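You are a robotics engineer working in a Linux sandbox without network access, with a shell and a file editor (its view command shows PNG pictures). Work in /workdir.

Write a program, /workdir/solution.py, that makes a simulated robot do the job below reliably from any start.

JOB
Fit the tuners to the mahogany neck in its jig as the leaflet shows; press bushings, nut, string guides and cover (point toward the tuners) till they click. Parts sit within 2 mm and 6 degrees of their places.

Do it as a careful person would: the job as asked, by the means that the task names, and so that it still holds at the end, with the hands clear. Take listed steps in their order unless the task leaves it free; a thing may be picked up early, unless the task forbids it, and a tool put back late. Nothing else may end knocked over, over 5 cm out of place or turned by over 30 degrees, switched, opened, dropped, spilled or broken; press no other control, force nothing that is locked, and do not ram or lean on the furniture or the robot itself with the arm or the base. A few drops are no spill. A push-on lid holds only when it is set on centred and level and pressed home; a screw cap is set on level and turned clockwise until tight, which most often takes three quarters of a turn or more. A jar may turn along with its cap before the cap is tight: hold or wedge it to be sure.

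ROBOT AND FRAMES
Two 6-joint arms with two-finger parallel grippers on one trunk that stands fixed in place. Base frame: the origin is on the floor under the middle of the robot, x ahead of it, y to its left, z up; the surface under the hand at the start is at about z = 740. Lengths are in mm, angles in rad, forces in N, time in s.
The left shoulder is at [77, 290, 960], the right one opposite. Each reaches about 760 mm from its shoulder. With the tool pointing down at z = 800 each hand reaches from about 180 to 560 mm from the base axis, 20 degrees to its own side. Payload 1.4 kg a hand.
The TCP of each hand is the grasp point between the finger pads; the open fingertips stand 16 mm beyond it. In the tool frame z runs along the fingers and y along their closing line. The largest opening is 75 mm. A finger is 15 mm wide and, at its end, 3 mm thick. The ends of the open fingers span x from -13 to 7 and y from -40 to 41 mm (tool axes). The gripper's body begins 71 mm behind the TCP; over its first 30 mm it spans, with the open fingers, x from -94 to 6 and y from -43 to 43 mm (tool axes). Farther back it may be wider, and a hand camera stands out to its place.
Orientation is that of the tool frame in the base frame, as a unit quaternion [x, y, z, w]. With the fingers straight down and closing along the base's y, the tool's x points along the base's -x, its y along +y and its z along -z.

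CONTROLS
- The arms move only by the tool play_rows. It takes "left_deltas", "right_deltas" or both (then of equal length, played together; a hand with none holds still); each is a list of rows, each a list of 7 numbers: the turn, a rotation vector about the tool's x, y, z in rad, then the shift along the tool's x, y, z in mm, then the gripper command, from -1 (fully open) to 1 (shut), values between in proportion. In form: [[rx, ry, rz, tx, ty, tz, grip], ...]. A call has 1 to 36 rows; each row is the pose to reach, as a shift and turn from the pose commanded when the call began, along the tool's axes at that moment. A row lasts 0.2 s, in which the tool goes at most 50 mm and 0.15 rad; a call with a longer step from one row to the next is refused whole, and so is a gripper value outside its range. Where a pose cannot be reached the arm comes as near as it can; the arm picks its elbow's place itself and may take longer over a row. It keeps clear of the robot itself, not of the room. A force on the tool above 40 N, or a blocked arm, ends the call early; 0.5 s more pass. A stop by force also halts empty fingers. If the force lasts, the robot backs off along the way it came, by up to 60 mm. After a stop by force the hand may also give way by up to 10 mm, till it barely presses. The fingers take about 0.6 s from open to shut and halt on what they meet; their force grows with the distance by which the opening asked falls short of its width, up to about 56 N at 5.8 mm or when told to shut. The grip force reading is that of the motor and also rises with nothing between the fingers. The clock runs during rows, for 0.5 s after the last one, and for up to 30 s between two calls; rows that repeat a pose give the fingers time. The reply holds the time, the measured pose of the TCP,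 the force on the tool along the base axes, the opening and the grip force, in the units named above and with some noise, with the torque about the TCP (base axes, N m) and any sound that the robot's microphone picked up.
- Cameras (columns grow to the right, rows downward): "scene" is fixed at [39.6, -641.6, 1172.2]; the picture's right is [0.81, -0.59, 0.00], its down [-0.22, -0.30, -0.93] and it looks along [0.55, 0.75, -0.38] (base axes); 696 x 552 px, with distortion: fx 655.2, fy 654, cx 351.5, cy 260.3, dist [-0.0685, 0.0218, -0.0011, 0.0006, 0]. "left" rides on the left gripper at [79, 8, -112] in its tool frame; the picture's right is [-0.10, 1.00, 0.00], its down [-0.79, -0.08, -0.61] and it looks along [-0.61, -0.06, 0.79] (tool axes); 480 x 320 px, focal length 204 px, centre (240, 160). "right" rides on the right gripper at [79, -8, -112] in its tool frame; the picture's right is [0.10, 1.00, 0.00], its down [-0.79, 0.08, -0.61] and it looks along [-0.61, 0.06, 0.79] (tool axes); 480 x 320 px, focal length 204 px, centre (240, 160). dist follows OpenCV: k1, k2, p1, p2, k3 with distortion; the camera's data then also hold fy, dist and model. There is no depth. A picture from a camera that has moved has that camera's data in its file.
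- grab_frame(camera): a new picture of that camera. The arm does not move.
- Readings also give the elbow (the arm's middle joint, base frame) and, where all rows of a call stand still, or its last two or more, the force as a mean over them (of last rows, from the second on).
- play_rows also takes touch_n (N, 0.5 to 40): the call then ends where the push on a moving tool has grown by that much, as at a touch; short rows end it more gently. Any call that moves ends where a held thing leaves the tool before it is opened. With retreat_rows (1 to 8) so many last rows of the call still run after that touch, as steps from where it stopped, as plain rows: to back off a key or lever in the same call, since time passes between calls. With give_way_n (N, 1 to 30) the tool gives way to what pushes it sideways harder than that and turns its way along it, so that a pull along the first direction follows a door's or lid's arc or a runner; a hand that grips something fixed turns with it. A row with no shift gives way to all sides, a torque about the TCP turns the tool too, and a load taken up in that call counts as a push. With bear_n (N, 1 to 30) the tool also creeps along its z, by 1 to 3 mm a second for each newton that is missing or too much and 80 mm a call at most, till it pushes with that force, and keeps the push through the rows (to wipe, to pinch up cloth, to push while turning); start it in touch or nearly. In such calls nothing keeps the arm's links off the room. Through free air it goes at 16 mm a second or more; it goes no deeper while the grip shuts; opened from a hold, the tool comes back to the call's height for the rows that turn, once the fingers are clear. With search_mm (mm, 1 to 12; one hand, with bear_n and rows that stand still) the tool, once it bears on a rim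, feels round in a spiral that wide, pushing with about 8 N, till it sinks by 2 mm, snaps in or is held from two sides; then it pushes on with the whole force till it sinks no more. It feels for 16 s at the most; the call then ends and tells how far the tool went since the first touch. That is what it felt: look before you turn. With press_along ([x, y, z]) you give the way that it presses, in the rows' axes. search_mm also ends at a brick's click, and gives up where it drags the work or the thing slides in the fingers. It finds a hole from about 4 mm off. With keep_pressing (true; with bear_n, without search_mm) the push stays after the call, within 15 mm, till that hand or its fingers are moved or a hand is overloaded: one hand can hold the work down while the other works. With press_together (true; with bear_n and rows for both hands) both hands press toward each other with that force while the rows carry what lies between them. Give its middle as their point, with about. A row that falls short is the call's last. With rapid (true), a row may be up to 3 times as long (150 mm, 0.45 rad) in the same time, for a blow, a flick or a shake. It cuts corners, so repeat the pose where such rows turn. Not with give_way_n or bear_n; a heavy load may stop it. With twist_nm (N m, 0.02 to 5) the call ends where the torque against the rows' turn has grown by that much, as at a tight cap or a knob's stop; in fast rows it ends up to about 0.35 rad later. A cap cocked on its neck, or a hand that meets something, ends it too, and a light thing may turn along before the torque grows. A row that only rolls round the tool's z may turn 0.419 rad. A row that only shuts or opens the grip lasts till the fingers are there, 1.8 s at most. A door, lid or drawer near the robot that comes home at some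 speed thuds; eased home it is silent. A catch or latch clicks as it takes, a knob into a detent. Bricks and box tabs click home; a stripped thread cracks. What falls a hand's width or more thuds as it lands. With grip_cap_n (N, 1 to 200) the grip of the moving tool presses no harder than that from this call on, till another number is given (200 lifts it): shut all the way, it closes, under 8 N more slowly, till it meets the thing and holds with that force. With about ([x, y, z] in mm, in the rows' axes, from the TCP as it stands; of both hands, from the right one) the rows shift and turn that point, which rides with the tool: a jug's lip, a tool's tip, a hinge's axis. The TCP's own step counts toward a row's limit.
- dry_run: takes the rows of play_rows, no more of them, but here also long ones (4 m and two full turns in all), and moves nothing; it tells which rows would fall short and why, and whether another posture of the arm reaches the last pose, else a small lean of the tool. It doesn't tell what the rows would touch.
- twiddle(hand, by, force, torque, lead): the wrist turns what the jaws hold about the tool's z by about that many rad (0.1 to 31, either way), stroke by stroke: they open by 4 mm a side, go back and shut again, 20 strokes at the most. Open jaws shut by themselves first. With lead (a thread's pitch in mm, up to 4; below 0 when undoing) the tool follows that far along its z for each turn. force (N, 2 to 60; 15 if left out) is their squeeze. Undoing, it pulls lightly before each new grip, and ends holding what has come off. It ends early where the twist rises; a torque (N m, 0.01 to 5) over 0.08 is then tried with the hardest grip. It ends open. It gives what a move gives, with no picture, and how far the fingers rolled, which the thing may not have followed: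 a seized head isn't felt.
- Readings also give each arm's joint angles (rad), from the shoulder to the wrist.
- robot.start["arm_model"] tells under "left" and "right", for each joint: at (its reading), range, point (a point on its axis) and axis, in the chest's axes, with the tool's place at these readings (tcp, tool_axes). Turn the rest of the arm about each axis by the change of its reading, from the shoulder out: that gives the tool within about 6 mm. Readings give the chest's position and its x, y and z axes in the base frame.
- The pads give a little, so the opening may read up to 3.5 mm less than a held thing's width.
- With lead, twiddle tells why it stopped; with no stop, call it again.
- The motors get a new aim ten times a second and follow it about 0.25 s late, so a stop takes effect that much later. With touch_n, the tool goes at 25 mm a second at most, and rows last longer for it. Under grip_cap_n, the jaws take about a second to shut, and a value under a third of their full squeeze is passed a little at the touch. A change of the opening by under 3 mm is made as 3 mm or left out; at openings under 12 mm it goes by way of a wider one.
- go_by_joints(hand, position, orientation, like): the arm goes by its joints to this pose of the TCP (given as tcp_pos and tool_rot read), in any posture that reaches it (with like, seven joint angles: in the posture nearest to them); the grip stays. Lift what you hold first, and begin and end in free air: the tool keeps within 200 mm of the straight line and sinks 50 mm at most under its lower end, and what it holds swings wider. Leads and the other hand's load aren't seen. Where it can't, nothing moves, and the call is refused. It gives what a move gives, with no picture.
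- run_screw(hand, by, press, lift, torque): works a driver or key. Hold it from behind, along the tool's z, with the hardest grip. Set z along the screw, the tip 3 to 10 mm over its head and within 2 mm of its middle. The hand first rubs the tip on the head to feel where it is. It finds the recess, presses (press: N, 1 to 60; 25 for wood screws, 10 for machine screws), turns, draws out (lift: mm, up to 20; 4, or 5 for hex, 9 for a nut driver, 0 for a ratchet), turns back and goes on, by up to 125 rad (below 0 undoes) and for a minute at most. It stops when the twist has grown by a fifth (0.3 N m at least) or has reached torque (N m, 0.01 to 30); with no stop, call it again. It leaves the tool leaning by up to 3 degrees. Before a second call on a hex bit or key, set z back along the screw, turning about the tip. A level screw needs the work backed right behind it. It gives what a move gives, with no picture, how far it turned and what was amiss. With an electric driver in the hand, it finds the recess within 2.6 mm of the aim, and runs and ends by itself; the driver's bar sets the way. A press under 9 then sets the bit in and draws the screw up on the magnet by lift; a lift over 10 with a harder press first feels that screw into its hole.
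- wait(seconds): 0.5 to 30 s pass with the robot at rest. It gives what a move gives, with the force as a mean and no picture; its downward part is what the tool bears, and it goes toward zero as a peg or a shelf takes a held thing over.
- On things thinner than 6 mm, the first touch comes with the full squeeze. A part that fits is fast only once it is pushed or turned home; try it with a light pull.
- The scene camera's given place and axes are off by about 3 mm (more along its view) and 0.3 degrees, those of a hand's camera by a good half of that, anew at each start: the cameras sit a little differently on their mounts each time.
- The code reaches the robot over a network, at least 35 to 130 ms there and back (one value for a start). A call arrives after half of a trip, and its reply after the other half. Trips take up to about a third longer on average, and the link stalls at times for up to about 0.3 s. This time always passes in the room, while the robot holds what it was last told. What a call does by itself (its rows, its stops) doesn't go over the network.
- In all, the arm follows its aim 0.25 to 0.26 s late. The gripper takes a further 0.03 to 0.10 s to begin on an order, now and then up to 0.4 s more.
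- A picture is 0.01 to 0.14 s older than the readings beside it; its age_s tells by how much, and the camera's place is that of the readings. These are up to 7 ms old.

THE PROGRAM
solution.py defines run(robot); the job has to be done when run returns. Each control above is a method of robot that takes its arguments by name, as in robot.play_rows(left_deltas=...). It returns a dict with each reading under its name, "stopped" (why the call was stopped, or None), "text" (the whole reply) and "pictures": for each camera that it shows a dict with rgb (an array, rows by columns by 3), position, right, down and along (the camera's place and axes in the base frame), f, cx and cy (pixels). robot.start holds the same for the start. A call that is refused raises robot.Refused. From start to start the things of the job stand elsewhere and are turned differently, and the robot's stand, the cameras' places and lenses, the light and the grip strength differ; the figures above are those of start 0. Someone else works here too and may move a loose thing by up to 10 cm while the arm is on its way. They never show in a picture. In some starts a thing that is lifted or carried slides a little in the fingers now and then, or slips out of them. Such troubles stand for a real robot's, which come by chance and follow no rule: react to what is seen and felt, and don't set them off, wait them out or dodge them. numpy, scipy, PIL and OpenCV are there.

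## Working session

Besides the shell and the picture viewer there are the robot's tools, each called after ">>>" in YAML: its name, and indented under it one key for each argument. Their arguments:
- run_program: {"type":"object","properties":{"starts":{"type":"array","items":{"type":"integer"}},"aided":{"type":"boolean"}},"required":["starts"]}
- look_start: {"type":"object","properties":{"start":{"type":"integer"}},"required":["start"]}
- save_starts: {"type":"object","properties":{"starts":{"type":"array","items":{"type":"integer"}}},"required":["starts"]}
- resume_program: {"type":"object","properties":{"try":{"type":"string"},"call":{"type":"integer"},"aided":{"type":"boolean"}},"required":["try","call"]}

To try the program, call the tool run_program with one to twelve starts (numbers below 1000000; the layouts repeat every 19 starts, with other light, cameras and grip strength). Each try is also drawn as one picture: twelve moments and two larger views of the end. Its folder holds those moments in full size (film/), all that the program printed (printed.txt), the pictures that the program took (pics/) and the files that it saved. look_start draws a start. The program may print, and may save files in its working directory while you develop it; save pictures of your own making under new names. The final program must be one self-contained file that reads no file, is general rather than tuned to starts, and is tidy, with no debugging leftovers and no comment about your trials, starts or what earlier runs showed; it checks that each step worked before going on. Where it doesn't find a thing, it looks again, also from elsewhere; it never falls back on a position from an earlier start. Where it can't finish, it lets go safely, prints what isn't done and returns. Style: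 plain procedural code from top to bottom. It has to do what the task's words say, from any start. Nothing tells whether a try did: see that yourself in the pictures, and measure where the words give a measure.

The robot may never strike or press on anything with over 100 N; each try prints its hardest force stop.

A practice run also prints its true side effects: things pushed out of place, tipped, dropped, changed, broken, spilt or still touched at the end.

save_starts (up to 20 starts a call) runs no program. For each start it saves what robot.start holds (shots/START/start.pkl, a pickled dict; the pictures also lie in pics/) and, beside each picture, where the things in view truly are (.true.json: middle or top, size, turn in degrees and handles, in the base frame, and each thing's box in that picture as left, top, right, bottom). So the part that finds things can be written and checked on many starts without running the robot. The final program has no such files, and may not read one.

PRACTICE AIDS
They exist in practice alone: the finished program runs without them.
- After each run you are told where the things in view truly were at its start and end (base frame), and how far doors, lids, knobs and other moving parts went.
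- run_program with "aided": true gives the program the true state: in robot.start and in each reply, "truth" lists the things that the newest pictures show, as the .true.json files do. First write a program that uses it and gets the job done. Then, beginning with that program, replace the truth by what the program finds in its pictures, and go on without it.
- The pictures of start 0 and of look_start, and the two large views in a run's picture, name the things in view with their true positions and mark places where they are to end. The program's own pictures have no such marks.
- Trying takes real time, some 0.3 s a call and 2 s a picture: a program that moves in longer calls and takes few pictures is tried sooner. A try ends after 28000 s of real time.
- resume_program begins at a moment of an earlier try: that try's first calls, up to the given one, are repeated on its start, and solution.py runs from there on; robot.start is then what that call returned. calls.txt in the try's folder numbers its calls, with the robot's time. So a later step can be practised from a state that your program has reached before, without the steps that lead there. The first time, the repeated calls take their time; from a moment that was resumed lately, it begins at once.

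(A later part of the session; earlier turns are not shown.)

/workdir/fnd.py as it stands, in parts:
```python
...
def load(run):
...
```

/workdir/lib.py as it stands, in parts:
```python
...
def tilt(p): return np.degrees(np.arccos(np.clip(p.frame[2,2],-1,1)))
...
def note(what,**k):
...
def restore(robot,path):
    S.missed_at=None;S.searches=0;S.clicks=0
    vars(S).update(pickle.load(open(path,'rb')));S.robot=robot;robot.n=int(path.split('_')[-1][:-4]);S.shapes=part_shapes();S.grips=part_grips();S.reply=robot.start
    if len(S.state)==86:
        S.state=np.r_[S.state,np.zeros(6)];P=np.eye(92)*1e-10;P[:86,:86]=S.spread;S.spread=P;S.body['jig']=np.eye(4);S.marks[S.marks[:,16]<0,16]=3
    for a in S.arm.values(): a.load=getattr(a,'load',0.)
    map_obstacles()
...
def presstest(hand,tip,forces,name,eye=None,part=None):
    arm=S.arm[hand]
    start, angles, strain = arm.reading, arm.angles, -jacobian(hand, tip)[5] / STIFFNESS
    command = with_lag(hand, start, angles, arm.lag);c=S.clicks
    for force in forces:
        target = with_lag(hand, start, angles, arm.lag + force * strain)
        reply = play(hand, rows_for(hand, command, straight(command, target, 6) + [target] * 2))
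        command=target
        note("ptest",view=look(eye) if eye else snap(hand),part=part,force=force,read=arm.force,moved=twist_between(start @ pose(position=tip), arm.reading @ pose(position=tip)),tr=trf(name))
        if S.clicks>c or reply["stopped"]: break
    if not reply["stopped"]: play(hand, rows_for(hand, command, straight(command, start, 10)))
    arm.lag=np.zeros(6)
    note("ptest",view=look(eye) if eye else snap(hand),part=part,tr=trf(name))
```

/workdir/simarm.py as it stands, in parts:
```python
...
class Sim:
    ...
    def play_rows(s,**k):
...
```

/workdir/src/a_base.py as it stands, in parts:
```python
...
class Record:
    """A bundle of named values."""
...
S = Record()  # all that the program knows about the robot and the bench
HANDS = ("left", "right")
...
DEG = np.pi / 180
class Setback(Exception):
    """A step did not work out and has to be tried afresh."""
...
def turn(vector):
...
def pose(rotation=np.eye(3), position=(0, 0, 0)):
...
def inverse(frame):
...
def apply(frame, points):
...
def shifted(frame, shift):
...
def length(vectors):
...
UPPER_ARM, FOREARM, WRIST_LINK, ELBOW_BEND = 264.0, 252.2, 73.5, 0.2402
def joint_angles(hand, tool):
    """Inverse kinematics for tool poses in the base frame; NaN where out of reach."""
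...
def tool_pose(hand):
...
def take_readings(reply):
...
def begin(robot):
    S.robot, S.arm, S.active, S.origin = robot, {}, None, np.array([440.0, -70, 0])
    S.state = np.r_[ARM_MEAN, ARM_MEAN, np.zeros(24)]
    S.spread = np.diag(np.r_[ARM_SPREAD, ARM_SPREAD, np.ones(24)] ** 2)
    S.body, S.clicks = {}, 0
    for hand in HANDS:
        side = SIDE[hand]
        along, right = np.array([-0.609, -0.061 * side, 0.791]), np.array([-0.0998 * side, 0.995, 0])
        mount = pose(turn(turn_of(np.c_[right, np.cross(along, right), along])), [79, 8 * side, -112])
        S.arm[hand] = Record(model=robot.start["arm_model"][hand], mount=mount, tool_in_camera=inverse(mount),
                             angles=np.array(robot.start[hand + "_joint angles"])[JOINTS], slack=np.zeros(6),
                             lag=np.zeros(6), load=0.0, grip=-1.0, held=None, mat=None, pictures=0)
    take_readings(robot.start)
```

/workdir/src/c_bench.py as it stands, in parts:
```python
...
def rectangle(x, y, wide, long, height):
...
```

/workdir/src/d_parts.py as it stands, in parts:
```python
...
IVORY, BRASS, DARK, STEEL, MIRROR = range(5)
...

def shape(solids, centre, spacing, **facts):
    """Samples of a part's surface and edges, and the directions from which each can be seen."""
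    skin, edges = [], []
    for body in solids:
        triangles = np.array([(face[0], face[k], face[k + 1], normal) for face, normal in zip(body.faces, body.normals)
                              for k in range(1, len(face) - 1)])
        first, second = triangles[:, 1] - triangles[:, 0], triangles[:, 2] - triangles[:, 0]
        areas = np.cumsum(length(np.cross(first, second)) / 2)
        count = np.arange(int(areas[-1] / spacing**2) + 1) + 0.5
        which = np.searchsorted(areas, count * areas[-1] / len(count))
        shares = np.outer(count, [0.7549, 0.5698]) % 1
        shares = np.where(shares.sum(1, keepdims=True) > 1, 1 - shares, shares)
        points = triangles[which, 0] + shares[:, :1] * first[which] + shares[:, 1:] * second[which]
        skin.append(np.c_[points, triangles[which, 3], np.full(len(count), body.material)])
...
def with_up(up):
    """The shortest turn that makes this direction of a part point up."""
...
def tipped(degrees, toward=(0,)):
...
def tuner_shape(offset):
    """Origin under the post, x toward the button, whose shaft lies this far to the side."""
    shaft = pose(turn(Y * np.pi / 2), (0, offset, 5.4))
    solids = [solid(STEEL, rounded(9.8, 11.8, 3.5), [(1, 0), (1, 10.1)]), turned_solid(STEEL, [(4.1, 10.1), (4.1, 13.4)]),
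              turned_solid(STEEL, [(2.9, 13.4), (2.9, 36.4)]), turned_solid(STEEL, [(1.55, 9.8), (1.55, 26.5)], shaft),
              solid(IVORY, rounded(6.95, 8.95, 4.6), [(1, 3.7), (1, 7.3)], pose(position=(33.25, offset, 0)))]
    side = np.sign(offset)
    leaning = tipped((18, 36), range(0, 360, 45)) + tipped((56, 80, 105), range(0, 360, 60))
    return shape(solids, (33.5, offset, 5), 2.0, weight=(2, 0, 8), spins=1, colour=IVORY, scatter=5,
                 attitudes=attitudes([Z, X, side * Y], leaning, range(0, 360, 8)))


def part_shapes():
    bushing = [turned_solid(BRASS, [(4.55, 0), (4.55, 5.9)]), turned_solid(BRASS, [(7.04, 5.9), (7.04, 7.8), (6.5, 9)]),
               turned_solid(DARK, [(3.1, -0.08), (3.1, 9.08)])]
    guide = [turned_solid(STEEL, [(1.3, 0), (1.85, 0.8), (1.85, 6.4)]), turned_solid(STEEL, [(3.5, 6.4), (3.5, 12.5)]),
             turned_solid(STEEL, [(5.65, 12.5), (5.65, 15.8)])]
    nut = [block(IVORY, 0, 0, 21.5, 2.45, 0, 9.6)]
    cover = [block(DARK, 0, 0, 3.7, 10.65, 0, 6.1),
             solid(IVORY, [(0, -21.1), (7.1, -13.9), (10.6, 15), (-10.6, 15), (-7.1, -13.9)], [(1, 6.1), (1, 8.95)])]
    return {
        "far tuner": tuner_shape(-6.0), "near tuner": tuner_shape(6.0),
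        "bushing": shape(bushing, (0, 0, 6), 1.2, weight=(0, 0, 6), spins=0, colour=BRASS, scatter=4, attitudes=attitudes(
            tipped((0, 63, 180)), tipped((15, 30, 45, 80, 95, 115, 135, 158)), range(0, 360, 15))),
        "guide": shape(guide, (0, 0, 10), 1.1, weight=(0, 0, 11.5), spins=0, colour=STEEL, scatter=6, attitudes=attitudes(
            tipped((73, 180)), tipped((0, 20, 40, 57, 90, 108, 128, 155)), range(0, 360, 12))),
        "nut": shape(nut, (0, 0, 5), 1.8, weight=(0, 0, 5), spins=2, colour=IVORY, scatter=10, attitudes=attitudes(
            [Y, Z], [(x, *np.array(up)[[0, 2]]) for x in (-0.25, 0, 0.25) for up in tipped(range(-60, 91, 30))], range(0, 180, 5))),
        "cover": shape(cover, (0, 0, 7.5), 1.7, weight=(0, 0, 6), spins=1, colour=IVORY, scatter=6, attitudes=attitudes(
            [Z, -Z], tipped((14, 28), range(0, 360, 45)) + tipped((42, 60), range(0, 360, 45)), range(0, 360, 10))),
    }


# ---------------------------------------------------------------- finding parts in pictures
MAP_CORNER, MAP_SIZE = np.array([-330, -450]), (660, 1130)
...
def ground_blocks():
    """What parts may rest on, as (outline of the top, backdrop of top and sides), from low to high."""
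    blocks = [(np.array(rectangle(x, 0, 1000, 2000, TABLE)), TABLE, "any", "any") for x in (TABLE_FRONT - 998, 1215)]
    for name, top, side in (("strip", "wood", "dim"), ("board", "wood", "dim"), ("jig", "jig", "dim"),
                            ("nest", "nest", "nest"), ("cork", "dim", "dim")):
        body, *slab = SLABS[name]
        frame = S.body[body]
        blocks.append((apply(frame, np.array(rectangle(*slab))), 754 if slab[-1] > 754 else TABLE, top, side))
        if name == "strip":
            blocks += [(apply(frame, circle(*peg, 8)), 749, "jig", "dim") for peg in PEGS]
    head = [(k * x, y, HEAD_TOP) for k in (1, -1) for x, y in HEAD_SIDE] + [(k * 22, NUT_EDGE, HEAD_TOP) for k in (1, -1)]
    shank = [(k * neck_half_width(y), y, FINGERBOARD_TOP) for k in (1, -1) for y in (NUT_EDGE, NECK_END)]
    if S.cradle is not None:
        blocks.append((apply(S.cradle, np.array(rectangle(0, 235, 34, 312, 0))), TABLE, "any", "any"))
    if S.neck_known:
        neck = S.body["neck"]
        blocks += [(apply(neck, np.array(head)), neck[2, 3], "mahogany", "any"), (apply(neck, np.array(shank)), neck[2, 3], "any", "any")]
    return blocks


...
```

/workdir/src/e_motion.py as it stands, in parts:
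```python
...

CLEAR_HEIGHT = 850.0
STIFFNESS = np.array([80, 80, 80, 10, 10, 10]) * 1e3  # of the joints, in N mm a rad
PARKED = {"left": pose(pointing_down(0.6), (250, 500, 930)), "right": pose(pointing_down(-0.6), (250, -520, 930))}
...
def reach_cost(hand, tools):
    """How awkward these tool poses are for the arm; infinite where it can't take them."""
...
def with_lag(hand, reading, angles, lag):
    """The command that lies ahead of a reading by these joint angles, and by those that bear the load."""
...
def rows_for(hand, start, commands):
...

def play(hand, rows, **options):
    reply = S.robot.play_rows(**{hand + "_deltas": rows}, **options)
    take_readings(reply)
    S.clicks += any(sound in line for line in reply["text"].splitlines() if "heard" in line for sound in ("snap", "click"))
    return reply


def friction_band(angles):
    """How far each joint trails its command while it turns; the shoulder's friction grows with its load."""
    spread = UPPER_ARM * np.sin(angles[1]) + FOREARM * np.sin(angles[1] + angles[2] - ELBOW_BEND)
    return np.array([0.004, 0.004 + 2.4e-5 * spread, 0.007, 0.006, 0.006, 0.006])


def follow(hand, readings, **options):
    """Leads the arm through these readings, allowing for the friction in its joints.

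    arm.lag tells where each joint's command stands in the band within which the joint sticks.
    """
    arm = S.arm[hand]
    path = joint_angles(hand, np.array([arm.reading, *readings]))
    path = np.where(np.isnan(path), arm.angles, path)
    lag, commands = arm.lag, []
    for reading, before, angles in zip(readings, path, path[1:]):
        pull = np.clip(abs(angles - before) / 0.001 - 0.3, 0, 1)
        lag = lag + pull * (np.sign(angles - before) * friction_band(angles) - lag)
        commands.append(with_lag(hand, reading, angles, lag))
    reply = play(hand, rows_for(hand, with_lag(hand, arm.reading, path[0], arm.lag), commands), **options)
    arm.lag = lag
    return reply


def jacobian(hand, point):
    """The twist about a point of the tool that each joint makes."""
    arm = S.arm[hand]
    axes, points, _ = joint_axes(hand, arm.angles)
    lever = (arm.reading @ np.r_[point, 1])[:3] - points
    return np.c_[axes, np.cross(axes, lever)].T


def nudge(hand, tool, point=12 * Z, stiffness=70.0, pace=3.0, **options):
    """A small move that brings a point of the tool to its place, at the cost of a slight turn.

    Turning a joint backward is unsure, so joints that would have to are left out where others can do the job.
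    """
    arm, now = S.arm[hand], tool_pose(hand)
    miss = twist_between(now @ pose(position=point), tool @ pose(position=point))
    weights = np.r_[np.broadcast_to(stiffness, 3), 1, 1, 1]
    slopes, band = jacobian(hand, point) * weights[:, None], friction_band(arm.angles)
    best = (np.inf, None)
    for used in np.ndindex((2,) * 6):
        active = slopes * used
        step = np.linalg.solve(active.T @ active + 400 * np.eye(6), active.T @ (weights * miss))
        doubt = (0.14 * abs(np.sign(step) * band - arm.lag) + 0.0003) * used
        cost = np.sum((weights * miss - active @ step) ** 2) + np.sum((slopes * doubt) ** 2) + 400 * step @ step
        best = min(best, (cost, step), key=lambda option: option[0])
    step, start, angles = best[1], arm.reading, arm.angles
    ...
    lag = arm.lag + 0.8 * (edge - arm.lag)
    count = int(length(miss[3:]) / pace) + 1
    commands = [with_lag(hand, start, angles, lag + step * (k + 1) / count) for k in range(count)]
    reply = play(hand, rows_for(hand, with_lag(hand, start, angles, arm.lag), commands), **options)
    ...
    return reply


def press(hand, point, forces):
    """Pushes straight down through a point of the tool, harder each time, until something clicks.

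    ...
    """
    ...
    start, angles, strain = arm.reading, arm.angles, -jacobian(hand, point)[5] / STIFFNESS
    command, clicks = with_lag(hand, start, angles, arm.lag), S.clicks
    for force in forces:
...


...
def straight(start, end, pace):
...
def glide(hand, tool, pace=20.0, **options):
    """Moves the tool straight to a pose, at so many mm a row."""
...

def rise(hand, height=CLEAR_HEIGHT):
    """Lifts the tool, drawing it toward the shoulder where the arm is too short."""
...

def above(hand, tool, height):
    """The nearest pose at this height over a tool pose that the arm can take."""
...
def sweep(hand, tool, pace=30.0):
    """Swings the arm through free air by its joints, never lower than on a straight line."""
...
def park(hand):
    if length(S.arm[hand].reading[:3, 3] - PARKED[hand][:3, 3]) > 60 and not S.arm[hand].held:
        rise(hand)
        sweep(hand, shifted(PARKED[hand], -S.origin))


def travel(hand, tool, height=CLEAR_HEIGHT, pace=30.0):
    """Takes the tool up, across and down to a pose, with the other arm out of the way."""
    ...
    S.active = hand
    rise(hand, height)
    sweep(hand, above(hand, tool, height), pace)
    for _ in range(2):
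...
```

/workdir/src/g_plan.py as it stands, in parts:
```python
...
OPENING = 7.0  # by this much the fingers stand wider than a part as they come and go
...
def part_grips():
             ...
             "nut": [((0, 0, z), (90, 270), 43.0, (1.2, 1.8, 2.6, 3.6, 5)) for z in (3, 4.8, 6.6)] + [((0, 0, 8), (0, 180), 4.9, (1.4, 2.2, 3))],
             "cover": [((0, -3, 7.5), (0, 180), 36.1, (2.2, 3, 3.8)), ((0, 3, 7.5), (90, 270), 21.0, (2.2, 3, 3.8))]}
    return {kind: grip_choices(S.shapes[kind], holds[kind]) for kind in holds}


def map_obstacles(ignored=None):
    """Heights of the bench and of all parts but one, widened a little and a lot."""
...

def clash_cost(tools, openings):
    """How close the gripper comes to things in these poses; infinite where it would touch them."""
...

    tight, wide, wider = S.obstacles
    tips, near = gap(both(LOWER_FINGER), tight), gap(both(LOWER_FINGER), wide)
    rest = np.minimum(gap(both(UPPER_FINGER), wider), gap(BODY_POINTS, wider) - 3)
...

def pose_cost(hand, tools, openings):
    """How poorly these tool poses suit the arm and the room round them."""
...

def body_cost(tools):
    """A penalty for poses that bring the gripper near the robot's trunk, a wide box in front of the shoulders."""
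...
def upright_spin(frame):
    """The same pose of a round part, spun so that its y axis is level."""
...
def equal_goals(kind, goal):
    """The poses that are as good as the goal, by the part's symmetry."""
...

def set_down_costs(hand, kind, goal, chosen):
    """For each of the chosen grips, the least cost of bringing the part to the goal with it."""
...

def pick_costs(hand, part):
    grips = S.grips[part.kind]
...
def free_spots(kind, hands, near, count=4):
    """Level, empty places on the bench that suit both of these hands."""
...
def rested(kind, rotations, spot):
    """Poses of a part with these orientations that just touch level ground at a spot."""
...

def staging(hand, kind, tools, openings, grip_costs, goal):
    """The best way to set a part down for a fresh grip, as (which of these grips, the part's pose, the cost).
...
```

View /workdir/v/a.png

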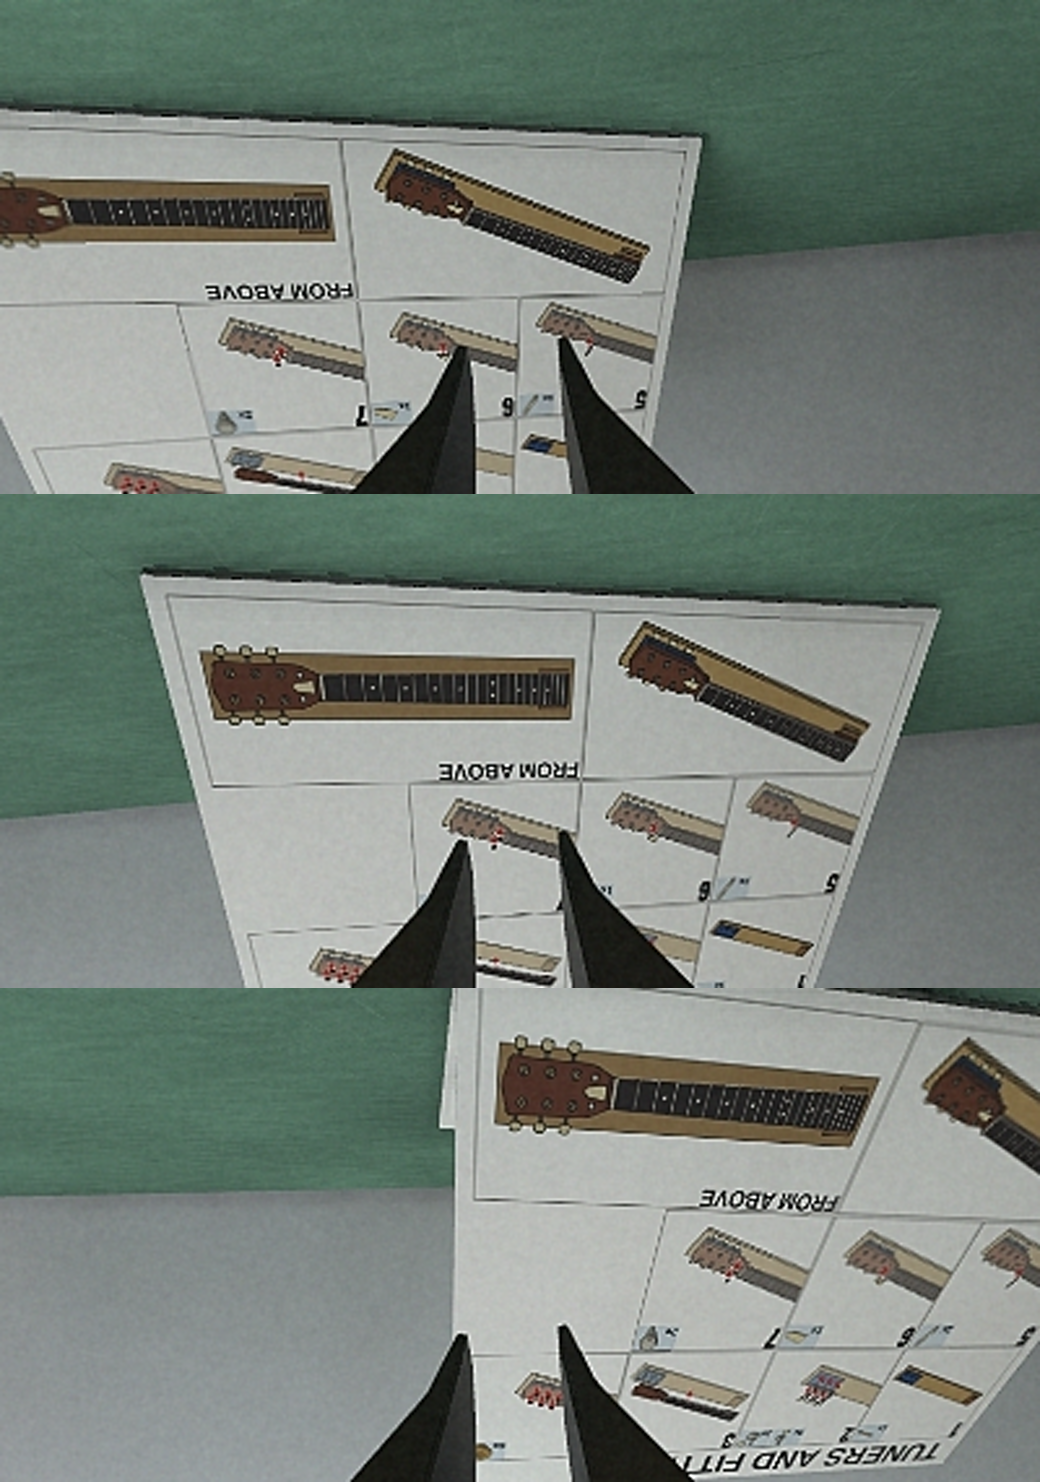

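```bash
cd /workdir; python - <<'E'
def edit(p,*pairs):
    s=open(p).read()
    for a,b in pairs:
        if isinstance(a,tuple):
            i=s.index(a[0]);j=s.index(a[1],i) if a[1] else len(s);s=s[:i]+b+s[j:]
        else:
            assert s.count(a)==1,(p,a,s.count(a));s=s.replace(a,b)
    open(p,'w').write(s)
open('ed.py','w').write('''def edit(p,*pairs):
    p='/workdir/'+p;s=open(p).read()
    for a,b in pairs:
        if isinstance(a,tuple):
            i=s.index(a[0]);j=s.index(a[1],i) if a[1] else len(s);s=s[:i]+b+s[j:]
        else:
            assert s.count(a)==1,(p,a,s.count(a));s=s.replace(a,b)
    open(p,'w').write(s)
''')
edit('src/a_base.py',("lag=np.zeros(6), load=0.0,","lag=np.zeros(6), windup=np.zeros(6), load=0.0,"))
edit('lib.py',("a.load=getattr(a,'load',0.)","a.load=getattr(a,'load',0.);a.windup=getattr(a,'windup',np.zeros(6))"))
edit('src/e_motion.py',
("CLEAR_HEIGHT = 850.0\n",""),
(("def play(","def jacobian("),'''def play(hand, rows, **options):
    """Plays rows, counts the clicks that are heard, and notices when a part leaves the fingers."""
    reply = S.robot.play_rows(**{hand + "_deltas": rows}, **options)
    take_readings(reply)
    S.clicks += any(sound in line for line in reply["text"].splitlines() if "heard" in line for sound in ("snap", "click"))
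    if reply["stopped"]:
        S.arm[hand].lag, S.arm[hand].windup = np.zeros(6), np.zeros(6)
    for each in HANDS:
        check_grip(each)
    return reply


def check_grip(hand):
    arm = S.arm[hand]
    if arm.held and not max(arm.held.width - 4.5, 2.5) < arm.width < arm.held.width + 2.5:
        note("lost", width=arm.width, at=tool_pose(hand)[:3, 3])
        kind, arm.held, S.missed_at = arm.held.kind, None, tool_pose(hand)[:3, 3]
        raise Setback(f"the {kind} isn't in the fingers as it should be")


def friction_band(angles):
    """How far each joint trails its command while it turns; the shoulder's friction grows with its load."""
    spread = UPPER_ARM * np.sin(angles[1]) + FOREARM * np.sin(angles[1] + angles[2] - ELBOW_BEND)
    return np.array([0.004, 0.004 + 2.4e-5 * spread, 0.0085, 0.0065, 0.006, 0.005])


def follow(hand, readings, **options):
    """Leads the arm through these readings, allowing for the friction in its joints.

    arm.lag tells where each joint's command stands in the band within which the joint sticks,
    and arm.windup how far it has gone beyond that while the tool was held up.
    """
    arm = S.arm[hand]
    path = joint_angles(hand, np.array([arm.reading, *readings]))
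    path = np.where(np.isnan(path), arm.angles, path)
    start, commands = with_lag(hand, arm.reading, path[0], arm.lag + arm.windup), []
    for reading, before, angles in zip(readings, path, path[1:]):
        pull = np.clip(abs(angles - before) / 0.001 - 0.3, 0, 1)
        arm.lag = arm.lag + pull * (np.sign(angles - before) * friction_band(angles) - arm.lag)
        commands.append(with_lag(hand, reading, angles, arm.lag))
    arm.windup = np.zeros(6)
    return play(hand, rows_for(hand, start, commands), **options)


'''),
(("    count = int(length(miss[3:]) / pace) + 1\n    commands = [with_lag","def press("),'''    count, unwound = int(length(miss[3:]) / pace) + 1, arm.windup * (miss[5] > 0.5)
    commands = [with_lag(hand, start, angles, lag + step * (k + 1) / count) for k in range(count)]
    reply = play(hand, rows_for(hand, with_lag(hand, start, angles, arm.lag + unwound), commands), **options)
    moved = arm.angles - angles
    note("nudge", ask=(step * 1e3).round().astype(int).tolist(), cmd=((lag + step - arm.lag - unwound) * 1e3).round().astype(int).tolist(), got=(moved * 1e3).round().astype(int).tolist())
    if not reply["stopped"]:
        ahead = lag + step - moved
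        arm.lag = np.where((moved * step > 0) & (abs(moved) > 0.0015), edge, np.clip(ahead, -band, band))
        held_up = slopes[5] @ (moved - step) > min(1.0, -0.6 * miss[5]) and miss[5] < -0.5
        arm.windup = (arm.windup - unwound + ahead - arm.lag) * held_up
    return reply


'''),
("    command, clicks = with_lag(hand, start, angles, arm.lag), S.clicks","    command, clicks = with_lag(hand, start, angles, arm.lag + arm.windup), S.clicks"),
('''straight(command, start, 10)))
    arm.lag = np.zeros(6)''','''straight(command, start, 10)))
    arm.lag, arm.windup = np.zeros(6), np.zeros(6)'''),
(("def rise(","def above("),'''def clear_height():
    """The height at which the tool, with what it holds, passes over all that is on the bench."""
    kinds = [arm.held.kind for arm in S.arm.values() if arm.held]
    return 895.0 if "neck" in kinds else 838.0 if kinds and not kinds[0].endswith("tuner") else 850.0


def rise(hand):
    """Lifts the tool, drawing it toward the shoulder where the arm is too short."""
    tool = tool_pose(hand)
    if tool[2, 3] < clear_height() - 8:
        glide(hand, above(hand, tool, clear_height()))


'''),
("def travel(hand, tool, height=CLEAR_HEIGHT, pace=30.0):","def travel(hand, tool, pace=30.0):"),
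('''    rise(hand, height)
    sweep(hand, above(hand, tool, height), pace)''','''    rise(hand)
    sweep(hand, above(hand, tool, clear_height()), pace)'''),
)
edit('src/d_parts.py',
('''        blocks += [(apply(neck, np.array(head)), neck[2, 3], "mahogany", "any"), (apply(neck, np.array(shank)), neck[2, 3], "any", "any")]
''','''        tops = ((head, "mahogany"), (rectangle(0, 101.5, 21.5, 4.4, 22), "dim"), (shank, "any"), (rectangle(0, 121, 21.5, 15, FINGERBOARD_TOP), "dim"))
        blocks += [(apply(neck, np.array(outline)), neck[2, 3] + 13 * (name == "dim"), name, "dim" if name == "dim" else "any") for outline, name in tops]
'''))
edit('src/g_plan.py',
('''"cover": [((0, -3, 7.5), (0, 180), 36.1, (2.2, 3, 3.8)), ((0, 3, 7.5), (90, 270), 21.0, (2.2, 3, 3.8))]}''',
 '''"cover": [((0, -3, 7.5), (0, 180), 36.1, (1, 2.2, 3, 3.8)), ((0, 5, 7.5), (90, 270), 20.8, (1, 2.2, 3, 3.8)),
                       ((0, 0, 2.2), (0, 180), 21.3, (2.2, 3))]}'''),
("def clash_cost(tools, openings):","def clash_cost(tools, openings, obstacles=None):"),
("    tight, wide, wider = S.obstacles\n","    tight, wide, wider = obstacles or S.obstacles\n"),
(("def pose_cost(","def body_cost("),'''def tilt_cost(tools):
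    """A penalty for tool poses that lean; infinite where they lean too far."""
    lean, roll = np.arccos(np.clip(-tools[:, 2, 2], -1, 1)), abs(tools[:, 2, 1])
    return np.where((lean < 61 * DEG) & (roll < 0.72), 2.2 * lean**2 + 3 * roll**2, np.inf)


def pose_cost(hand, tools, openings):
    """How poorly these tool poses suit the arm and the room round them."""
    costs, openings = tilt_cost(tools), np.broadcast_to(openings, len(tools))
    chosen = np.nonzero(costs < np.inf)[0]
    down = tools[chosen]
    costs[chosen] += reach_cost(hand, down) + 0.3 * np.minimum(reach_cost(hand, shifted(down, 30 * Z)), 10) + body_cost(down)
    chosen = np.nonzero(costs < np.inf)[0]
    costs[chosen] += clash_cost(tools[chosen], openings[chosen])
    return costs


def handiest(tools, openings, costs, count):
    """Those of these tool poses that do best over a bare table, no two of them turned alike."""
    costs = costs + tilt_cost(tools)
    chosen = np.nonzero(costs < np.inf)[0]
    costs[chosen] += clash_cost(tools[chosen], openings[chosen], [np.broadcast_to(TABLE, MAP_SIZE)] * 3)
    ranked = np.argsort(costs)[:np.sum(costs < np.inf)]
    first = np.unique(np.round(tools[ranked, :3, :3].reshape(-1, 9) * 12) + 0.0, axis=0, return_index=True)[1]
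    return ranked[np.sort(first)[:count]]


'''),
(("def set_down_costs(","def pick_costs("),'''def unspun(tools):
    """The same grips on a round part, spun so that the fingers close along its y axis."""
    return pose(turn(np.outer(np.arctan2(tools[:, 0, 1], tools[:, 1, 1]), Z))) @ tools


def finishing_costs(hand, kind, goal):
    """For each grip, the least cost of bringing the part to the goal with it."""
    grips = S.grips[kind]
    tools = grips.tools if S.shapes[kind].spins else unspun(grips.tools)
    _, first, back = np.unique(np.round(tools.reshape(-1, 16), 2) + 0.0, axis=0, return_index=True, return_inverse=True)
    return np.min([pose_cost(hand, frame @ tools[first], grips.widths[first] + OPENING) for frame in equal_goals(kind, goal)], 0)[back]


'''),
(("def staging(",None),'''def releases(kind, rest, slack, tools, openings, grip_costs):
    """Ways to let a part go within so many degrees of a resting attitude, as (tool poses, which grips, costs)."""
    which = np.arange(len(tools))
    if not S.shapes[kind].spins:
        tools, which = np.vstack([unspun(tools), pose(turn(np.pi * Z)) @ unspun(tools)]), np.tile(which, 2)
    shares = np.repeat(np.linspace(-1, 1, 9), len(tools))
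    tools, which = np.tile(tools, (9, 1, 1)), np.tile(which, 9)
    rotations = turn(tools[:, :3, 1] @ rest.T * shares[:, None] * slack * DEG) @ rest
    placed, costs = rested(kind, rotations, TABLE * Z) @ tools, grip_costs[which] + 2.5 * shares**2
    chosen = handiest(placed, openings[which], costs, 40)
    return placed[chosen], which[chosen], costs[chosen]


def onward_costs(kind, rest, places, finishing):
    """For a part at rest in each of these places, the least cost of taking it to its goal in one go."""
    grips, costs = S.grips[kind], np.full(len(places), 14 + 3 * np.arccos(rest[2, 2]))
    tools, openings = rested(kind, rest[None], TABLE * Z) @ grips.tools, grips.widths + OPENING
    for hand in HANDS:
        extra = finishing[hand] + grips.costs
        for k in handiest(tools, openings, extra, 40):
            costs = np.minimum(costs, extra[k] + pose_cost(hand, places @ tools[k], openings[k]))
    return costs


def staging(hand, kind, tools, openings, grip_costs, goal, finishing):
    """The best way to set a part down for a fresh grip, as (which of these grips, the tool's pose, the cost)."""
    best = (None, None, np.inf)
    finisher = min(HANDS, key=lambda each: finishing[each].min())
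    spots = np.reshape(free_spots(kind, {hand, finisher}, goal[:3, 3]), (-1, 1, 3))
    places = pose(turn(np.outer(np.arange(24) * 15 * DEG, Z)), spots - TABLE * Z).reshape(-1, 4, 4)
    for up, slack in S.shapes[kind].rests if len(places) else []:
        rest = with_up(np.array(up, float))
        options = releases(kind, rest, slack, tools, openings, grip_costs)
        later = onward_costs(kind, rest, places, finishing) if len(options[0]) else None
        for placed, which, cost in zip(*options):
            costs = cost + later + pose_cost(hand, places @ placed, openings[which])
            if costs.min() < best[2]:
                best = (which, places[costs.argmin()] @ placed, costs.min())
    return best


def plan_move(part, goal):
    """Chooses the hand and the grip that bring a part to its goal, or else a step nearer to it."""
    grips, plans = S.grips[part.kind], []
    costs = {hand: pick_costs(hand, part) for hand in HANDS}
    finishing = {hand: finishing_costs(hand, part.kind, goal) for hand in HANDS}
    for hand in HANDS:
        total = costs[hand] + finishing[hand]
        plans.append((total.min(), hand, total.argmin(), True))
    for hand in HANDS if min(plans)[0] > 4 else []:
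        chosen = np.nonzero(costs[hand] < min(costs[hand].min() + 8, min(plans)[0] - 3))[0]
        if len(chosen):
            which, _, cost = staging(hand, part.kind, grips.tools[chosen], grips.widths[chosen] + OPENING, costs[hand][chosen], goal, finishing)
            if cost < np.inf:
                plans.append((cost + 2, hand, chosen[which], False))
    cost, hand, index, direct = min(plans)
    if cost == np.inf:
        raise Setback(f"there is no way to grip the {part.kind}")
    return Record(hand=hand, grip=grips.tools[index], width=grips.widths[index], direct=direct, cost=cost)
'''))
edit('src/d_parts.py',
("def shape(solids, centre, spacing, **facts):\n    \"\"\"Samples of a part's surface and edges, and the directions from which each can be seen.\"\"\"",
 '''def shape(solids, centre, spacing, **facts):
    """Samples of a part's surface and edges, and the directions from which each can be seen.

    Among the facts, spins counts the turns about z that look alike (0 for a round part), and rests lists
    the attitudes to set it down in: the direction that then points up, and how many degrees it may be off.
    """'''),
("spins=1, colour=IVORY, scatter=5,\n","spins=1, colour=IVORY, scatter=5, rests=[(Z, 28)],\n"),
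(('        "bushing": shape(bushing','    }\n'),'''        "bushing": shape(bushing, (0, 0, 6), 1.2, weight=(0, 0, 6), spins=0, colour=BRASS, scatter=4,
                         rests=[(Z, 20), (*tipped((63,)), 30)],
                         attitudes=attitudes(tipped((0, 63, 180)), tipped((15, 30, 45, 80, 95, 115, 135, 158)), range(0, 360, 15))),
        "guide": shape(guide, (0, 0, 10), 1.1, weight=(0, 0, 11.5), spins=0, colour=STEEL, scatter=6, rests=[(*tipped((73,)), 36)],
                       attitudes=attitudes(tipped((73, 180)), tipped((0, 20, 40, 57, 90, 108, 128, 155)), range(0, 360, 12))),
        "nut": shape(nut, (0, 0, 5), 1.8, weight=(0, 0, 5), spins=2, colour=IVORY, scatter=10, rests=[(Z, 16), (Y, 36), (-Y, 36)],
                     attitudes=attitudes([Y, Z], rolled_nut, range(0, 180, 5))),
        "cover": shape(cover, (0, 0, 7.5), 1.7, weight=(0, 0, 6), spins=1, colour=IVORY, scatter=6,
                       rests=[(Z, 14), *((up, 60) for up in tipped((38, -38)))],
                       attitudes=attitudes([Z, -Z], tipped((14, 28, 42, 60), range(0, 360, 45)), range(0, 360, 10))),
'''),
("    return {\n        \"far tuner\"","    rolled_nut = [(x, *np.array(up)[[0, 2]]) for x in (-0.25, 0, 0.25) for up in tipped(range(-60, 91, 30))]\n    return {\n        \"far tuner\""))
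E
cat > t.py <<'E'
from show import *
class R: start={};Refused=Exception
for ck in sys.argv[1:]:
  restore(R(),'runs/%s.pkl'%ck);del S.robot.n;print(ck,S.origin)
  S.parts=[p for p in S.parts if p.frame[0,3]>-210]
  S.body['neck']=pose(position=770.3*Z)
  G={'bushing':(21,40,12.6),'guide':(19,70.2,9.6),'nut':(0,103.3,22),'cover':(0,74,10.9)}
  for p in S.parts:
    if p.fitted or p.kind not in G: continue
    if not S.shapes[p.kind].spins: p.frame=upright_spin(p.frame)
    t0=time.time();map_obstacles(p);goal=S.body['neck']@pose(position=G[p.kind])
    try:
        m=plan_move(p,goal);T=p.frame@m.grip;o=''
        if not m.direct:
            fin={h:finishing_costs(h,p.kind,goal) for h in HANDS};w,tool,c=staging(m.hand,p.kind,m.grip[None],np.array([m.width+OPENING]),np.zeros(1),goal,fin)
            o='stage at %s tilt %.0f tool %.0f'%(tool[:3,3].round(),tilt(Record(frame=tool@inverse(m.grip))),np.degrees(np.arctan2(-tool[2,0],-tool[2,2])))
        print(p.kind,p.frame[:3,3].round(),'t%.0f'%tilt(p),m.hand,m.width,m.direct,'%.1f'%m.cost,'pitch %.0f'%np.degrees(np.arctan2(-T[2,0],-T[2,2])),o,'%.1fs'%(time.time()-t0))
    except Setback as e: print(p.kind,p.frame[:3,3].round(),'t%.0f'%tilt(p),e)
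E
python t.py 017_start0/ck_87 015_start9/ck_87
```

```text
017_start0/ck_87 [485.61 -19.33   0.  ]
cover [-159.  278.  746.] t38 left 20.8 True 12.7 pitch 38  0.4s
nut [-97. 428. 740.] t0 left 43.0 True 1.7 pitch 18  0.1s
bushing [-94. 369. 740.] t0 left 14.1 True 2.0 pitch 30  0.2s
bushing [-96. -56. 740.] t0 left 14.1 True 2.0 pitch 30  0.3s
bushing [-117.    6.  749.] t0 left 14.1 True 2.0 pitch 30  0.3s
bushing [-140.  208.  749.] t0 left 14.1 True 2.0 pitch 30  0.2s
bushing [-111.   61.  750.] t4 left 14.1 True 1.8 pitch 26  0.3s
bushing [-104.  263.  744.] t63 left 14.1 True 4.6 pitch -3  0.6s
guide [-87. 145. 742.] t73 left 11.3 False 4.5 pitch 1 stage at [-79. 190. 758.] tilt 73 tool 1 0.9s
guide [-167.  349.  742.] t73 left 11.3 False 4.0 pitch 1 stage at [-128.  374.  767.] tilt 73 tool 1 0.8s
015_start9/ck_87 [537.42 -67.56   0.  ]
cover [-102.  348.  746.] t38 there is no way to grip the cover
nut [-155.  443.  751.] t90 left 43.0 False 26.3 pitch 12 stage at [-164. -106.  759.] tilt 108 tool 30 0.8s
bushing [-136.  294.  749.] t6 left 14.1 True 3.7 pitch 46  0.2s
bushing [-124.  263.  749.] t0 left 14.1 True 3.4 pitch 42  0.2s
bushing [-144.  -11.  749.] t0 right 14.1 True 2.7 pitch 36  0.2s
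bushing [-106.   44.  750.] t6 right 14.1 True 2.9 pitch 38  0.2s
bushing [-148.   44.  749.] t0 right 14.1 True 2.7 pitch 36  0.2s
bushing [-133.  183.  749.] t6 right 14.1 True 2.7 pitch 31  0.2s
guide [-93. 232. 756.] t180 there is no way to grip the guide
guide [-165.  232.  756.] t180 there is no way to grip the guide
guide [  91. -204.  751.] t73 right 11.3 False 6.6 pitch 37 stage at [-180.   65.  761.] tilt 64 tool 28 0.7s
```

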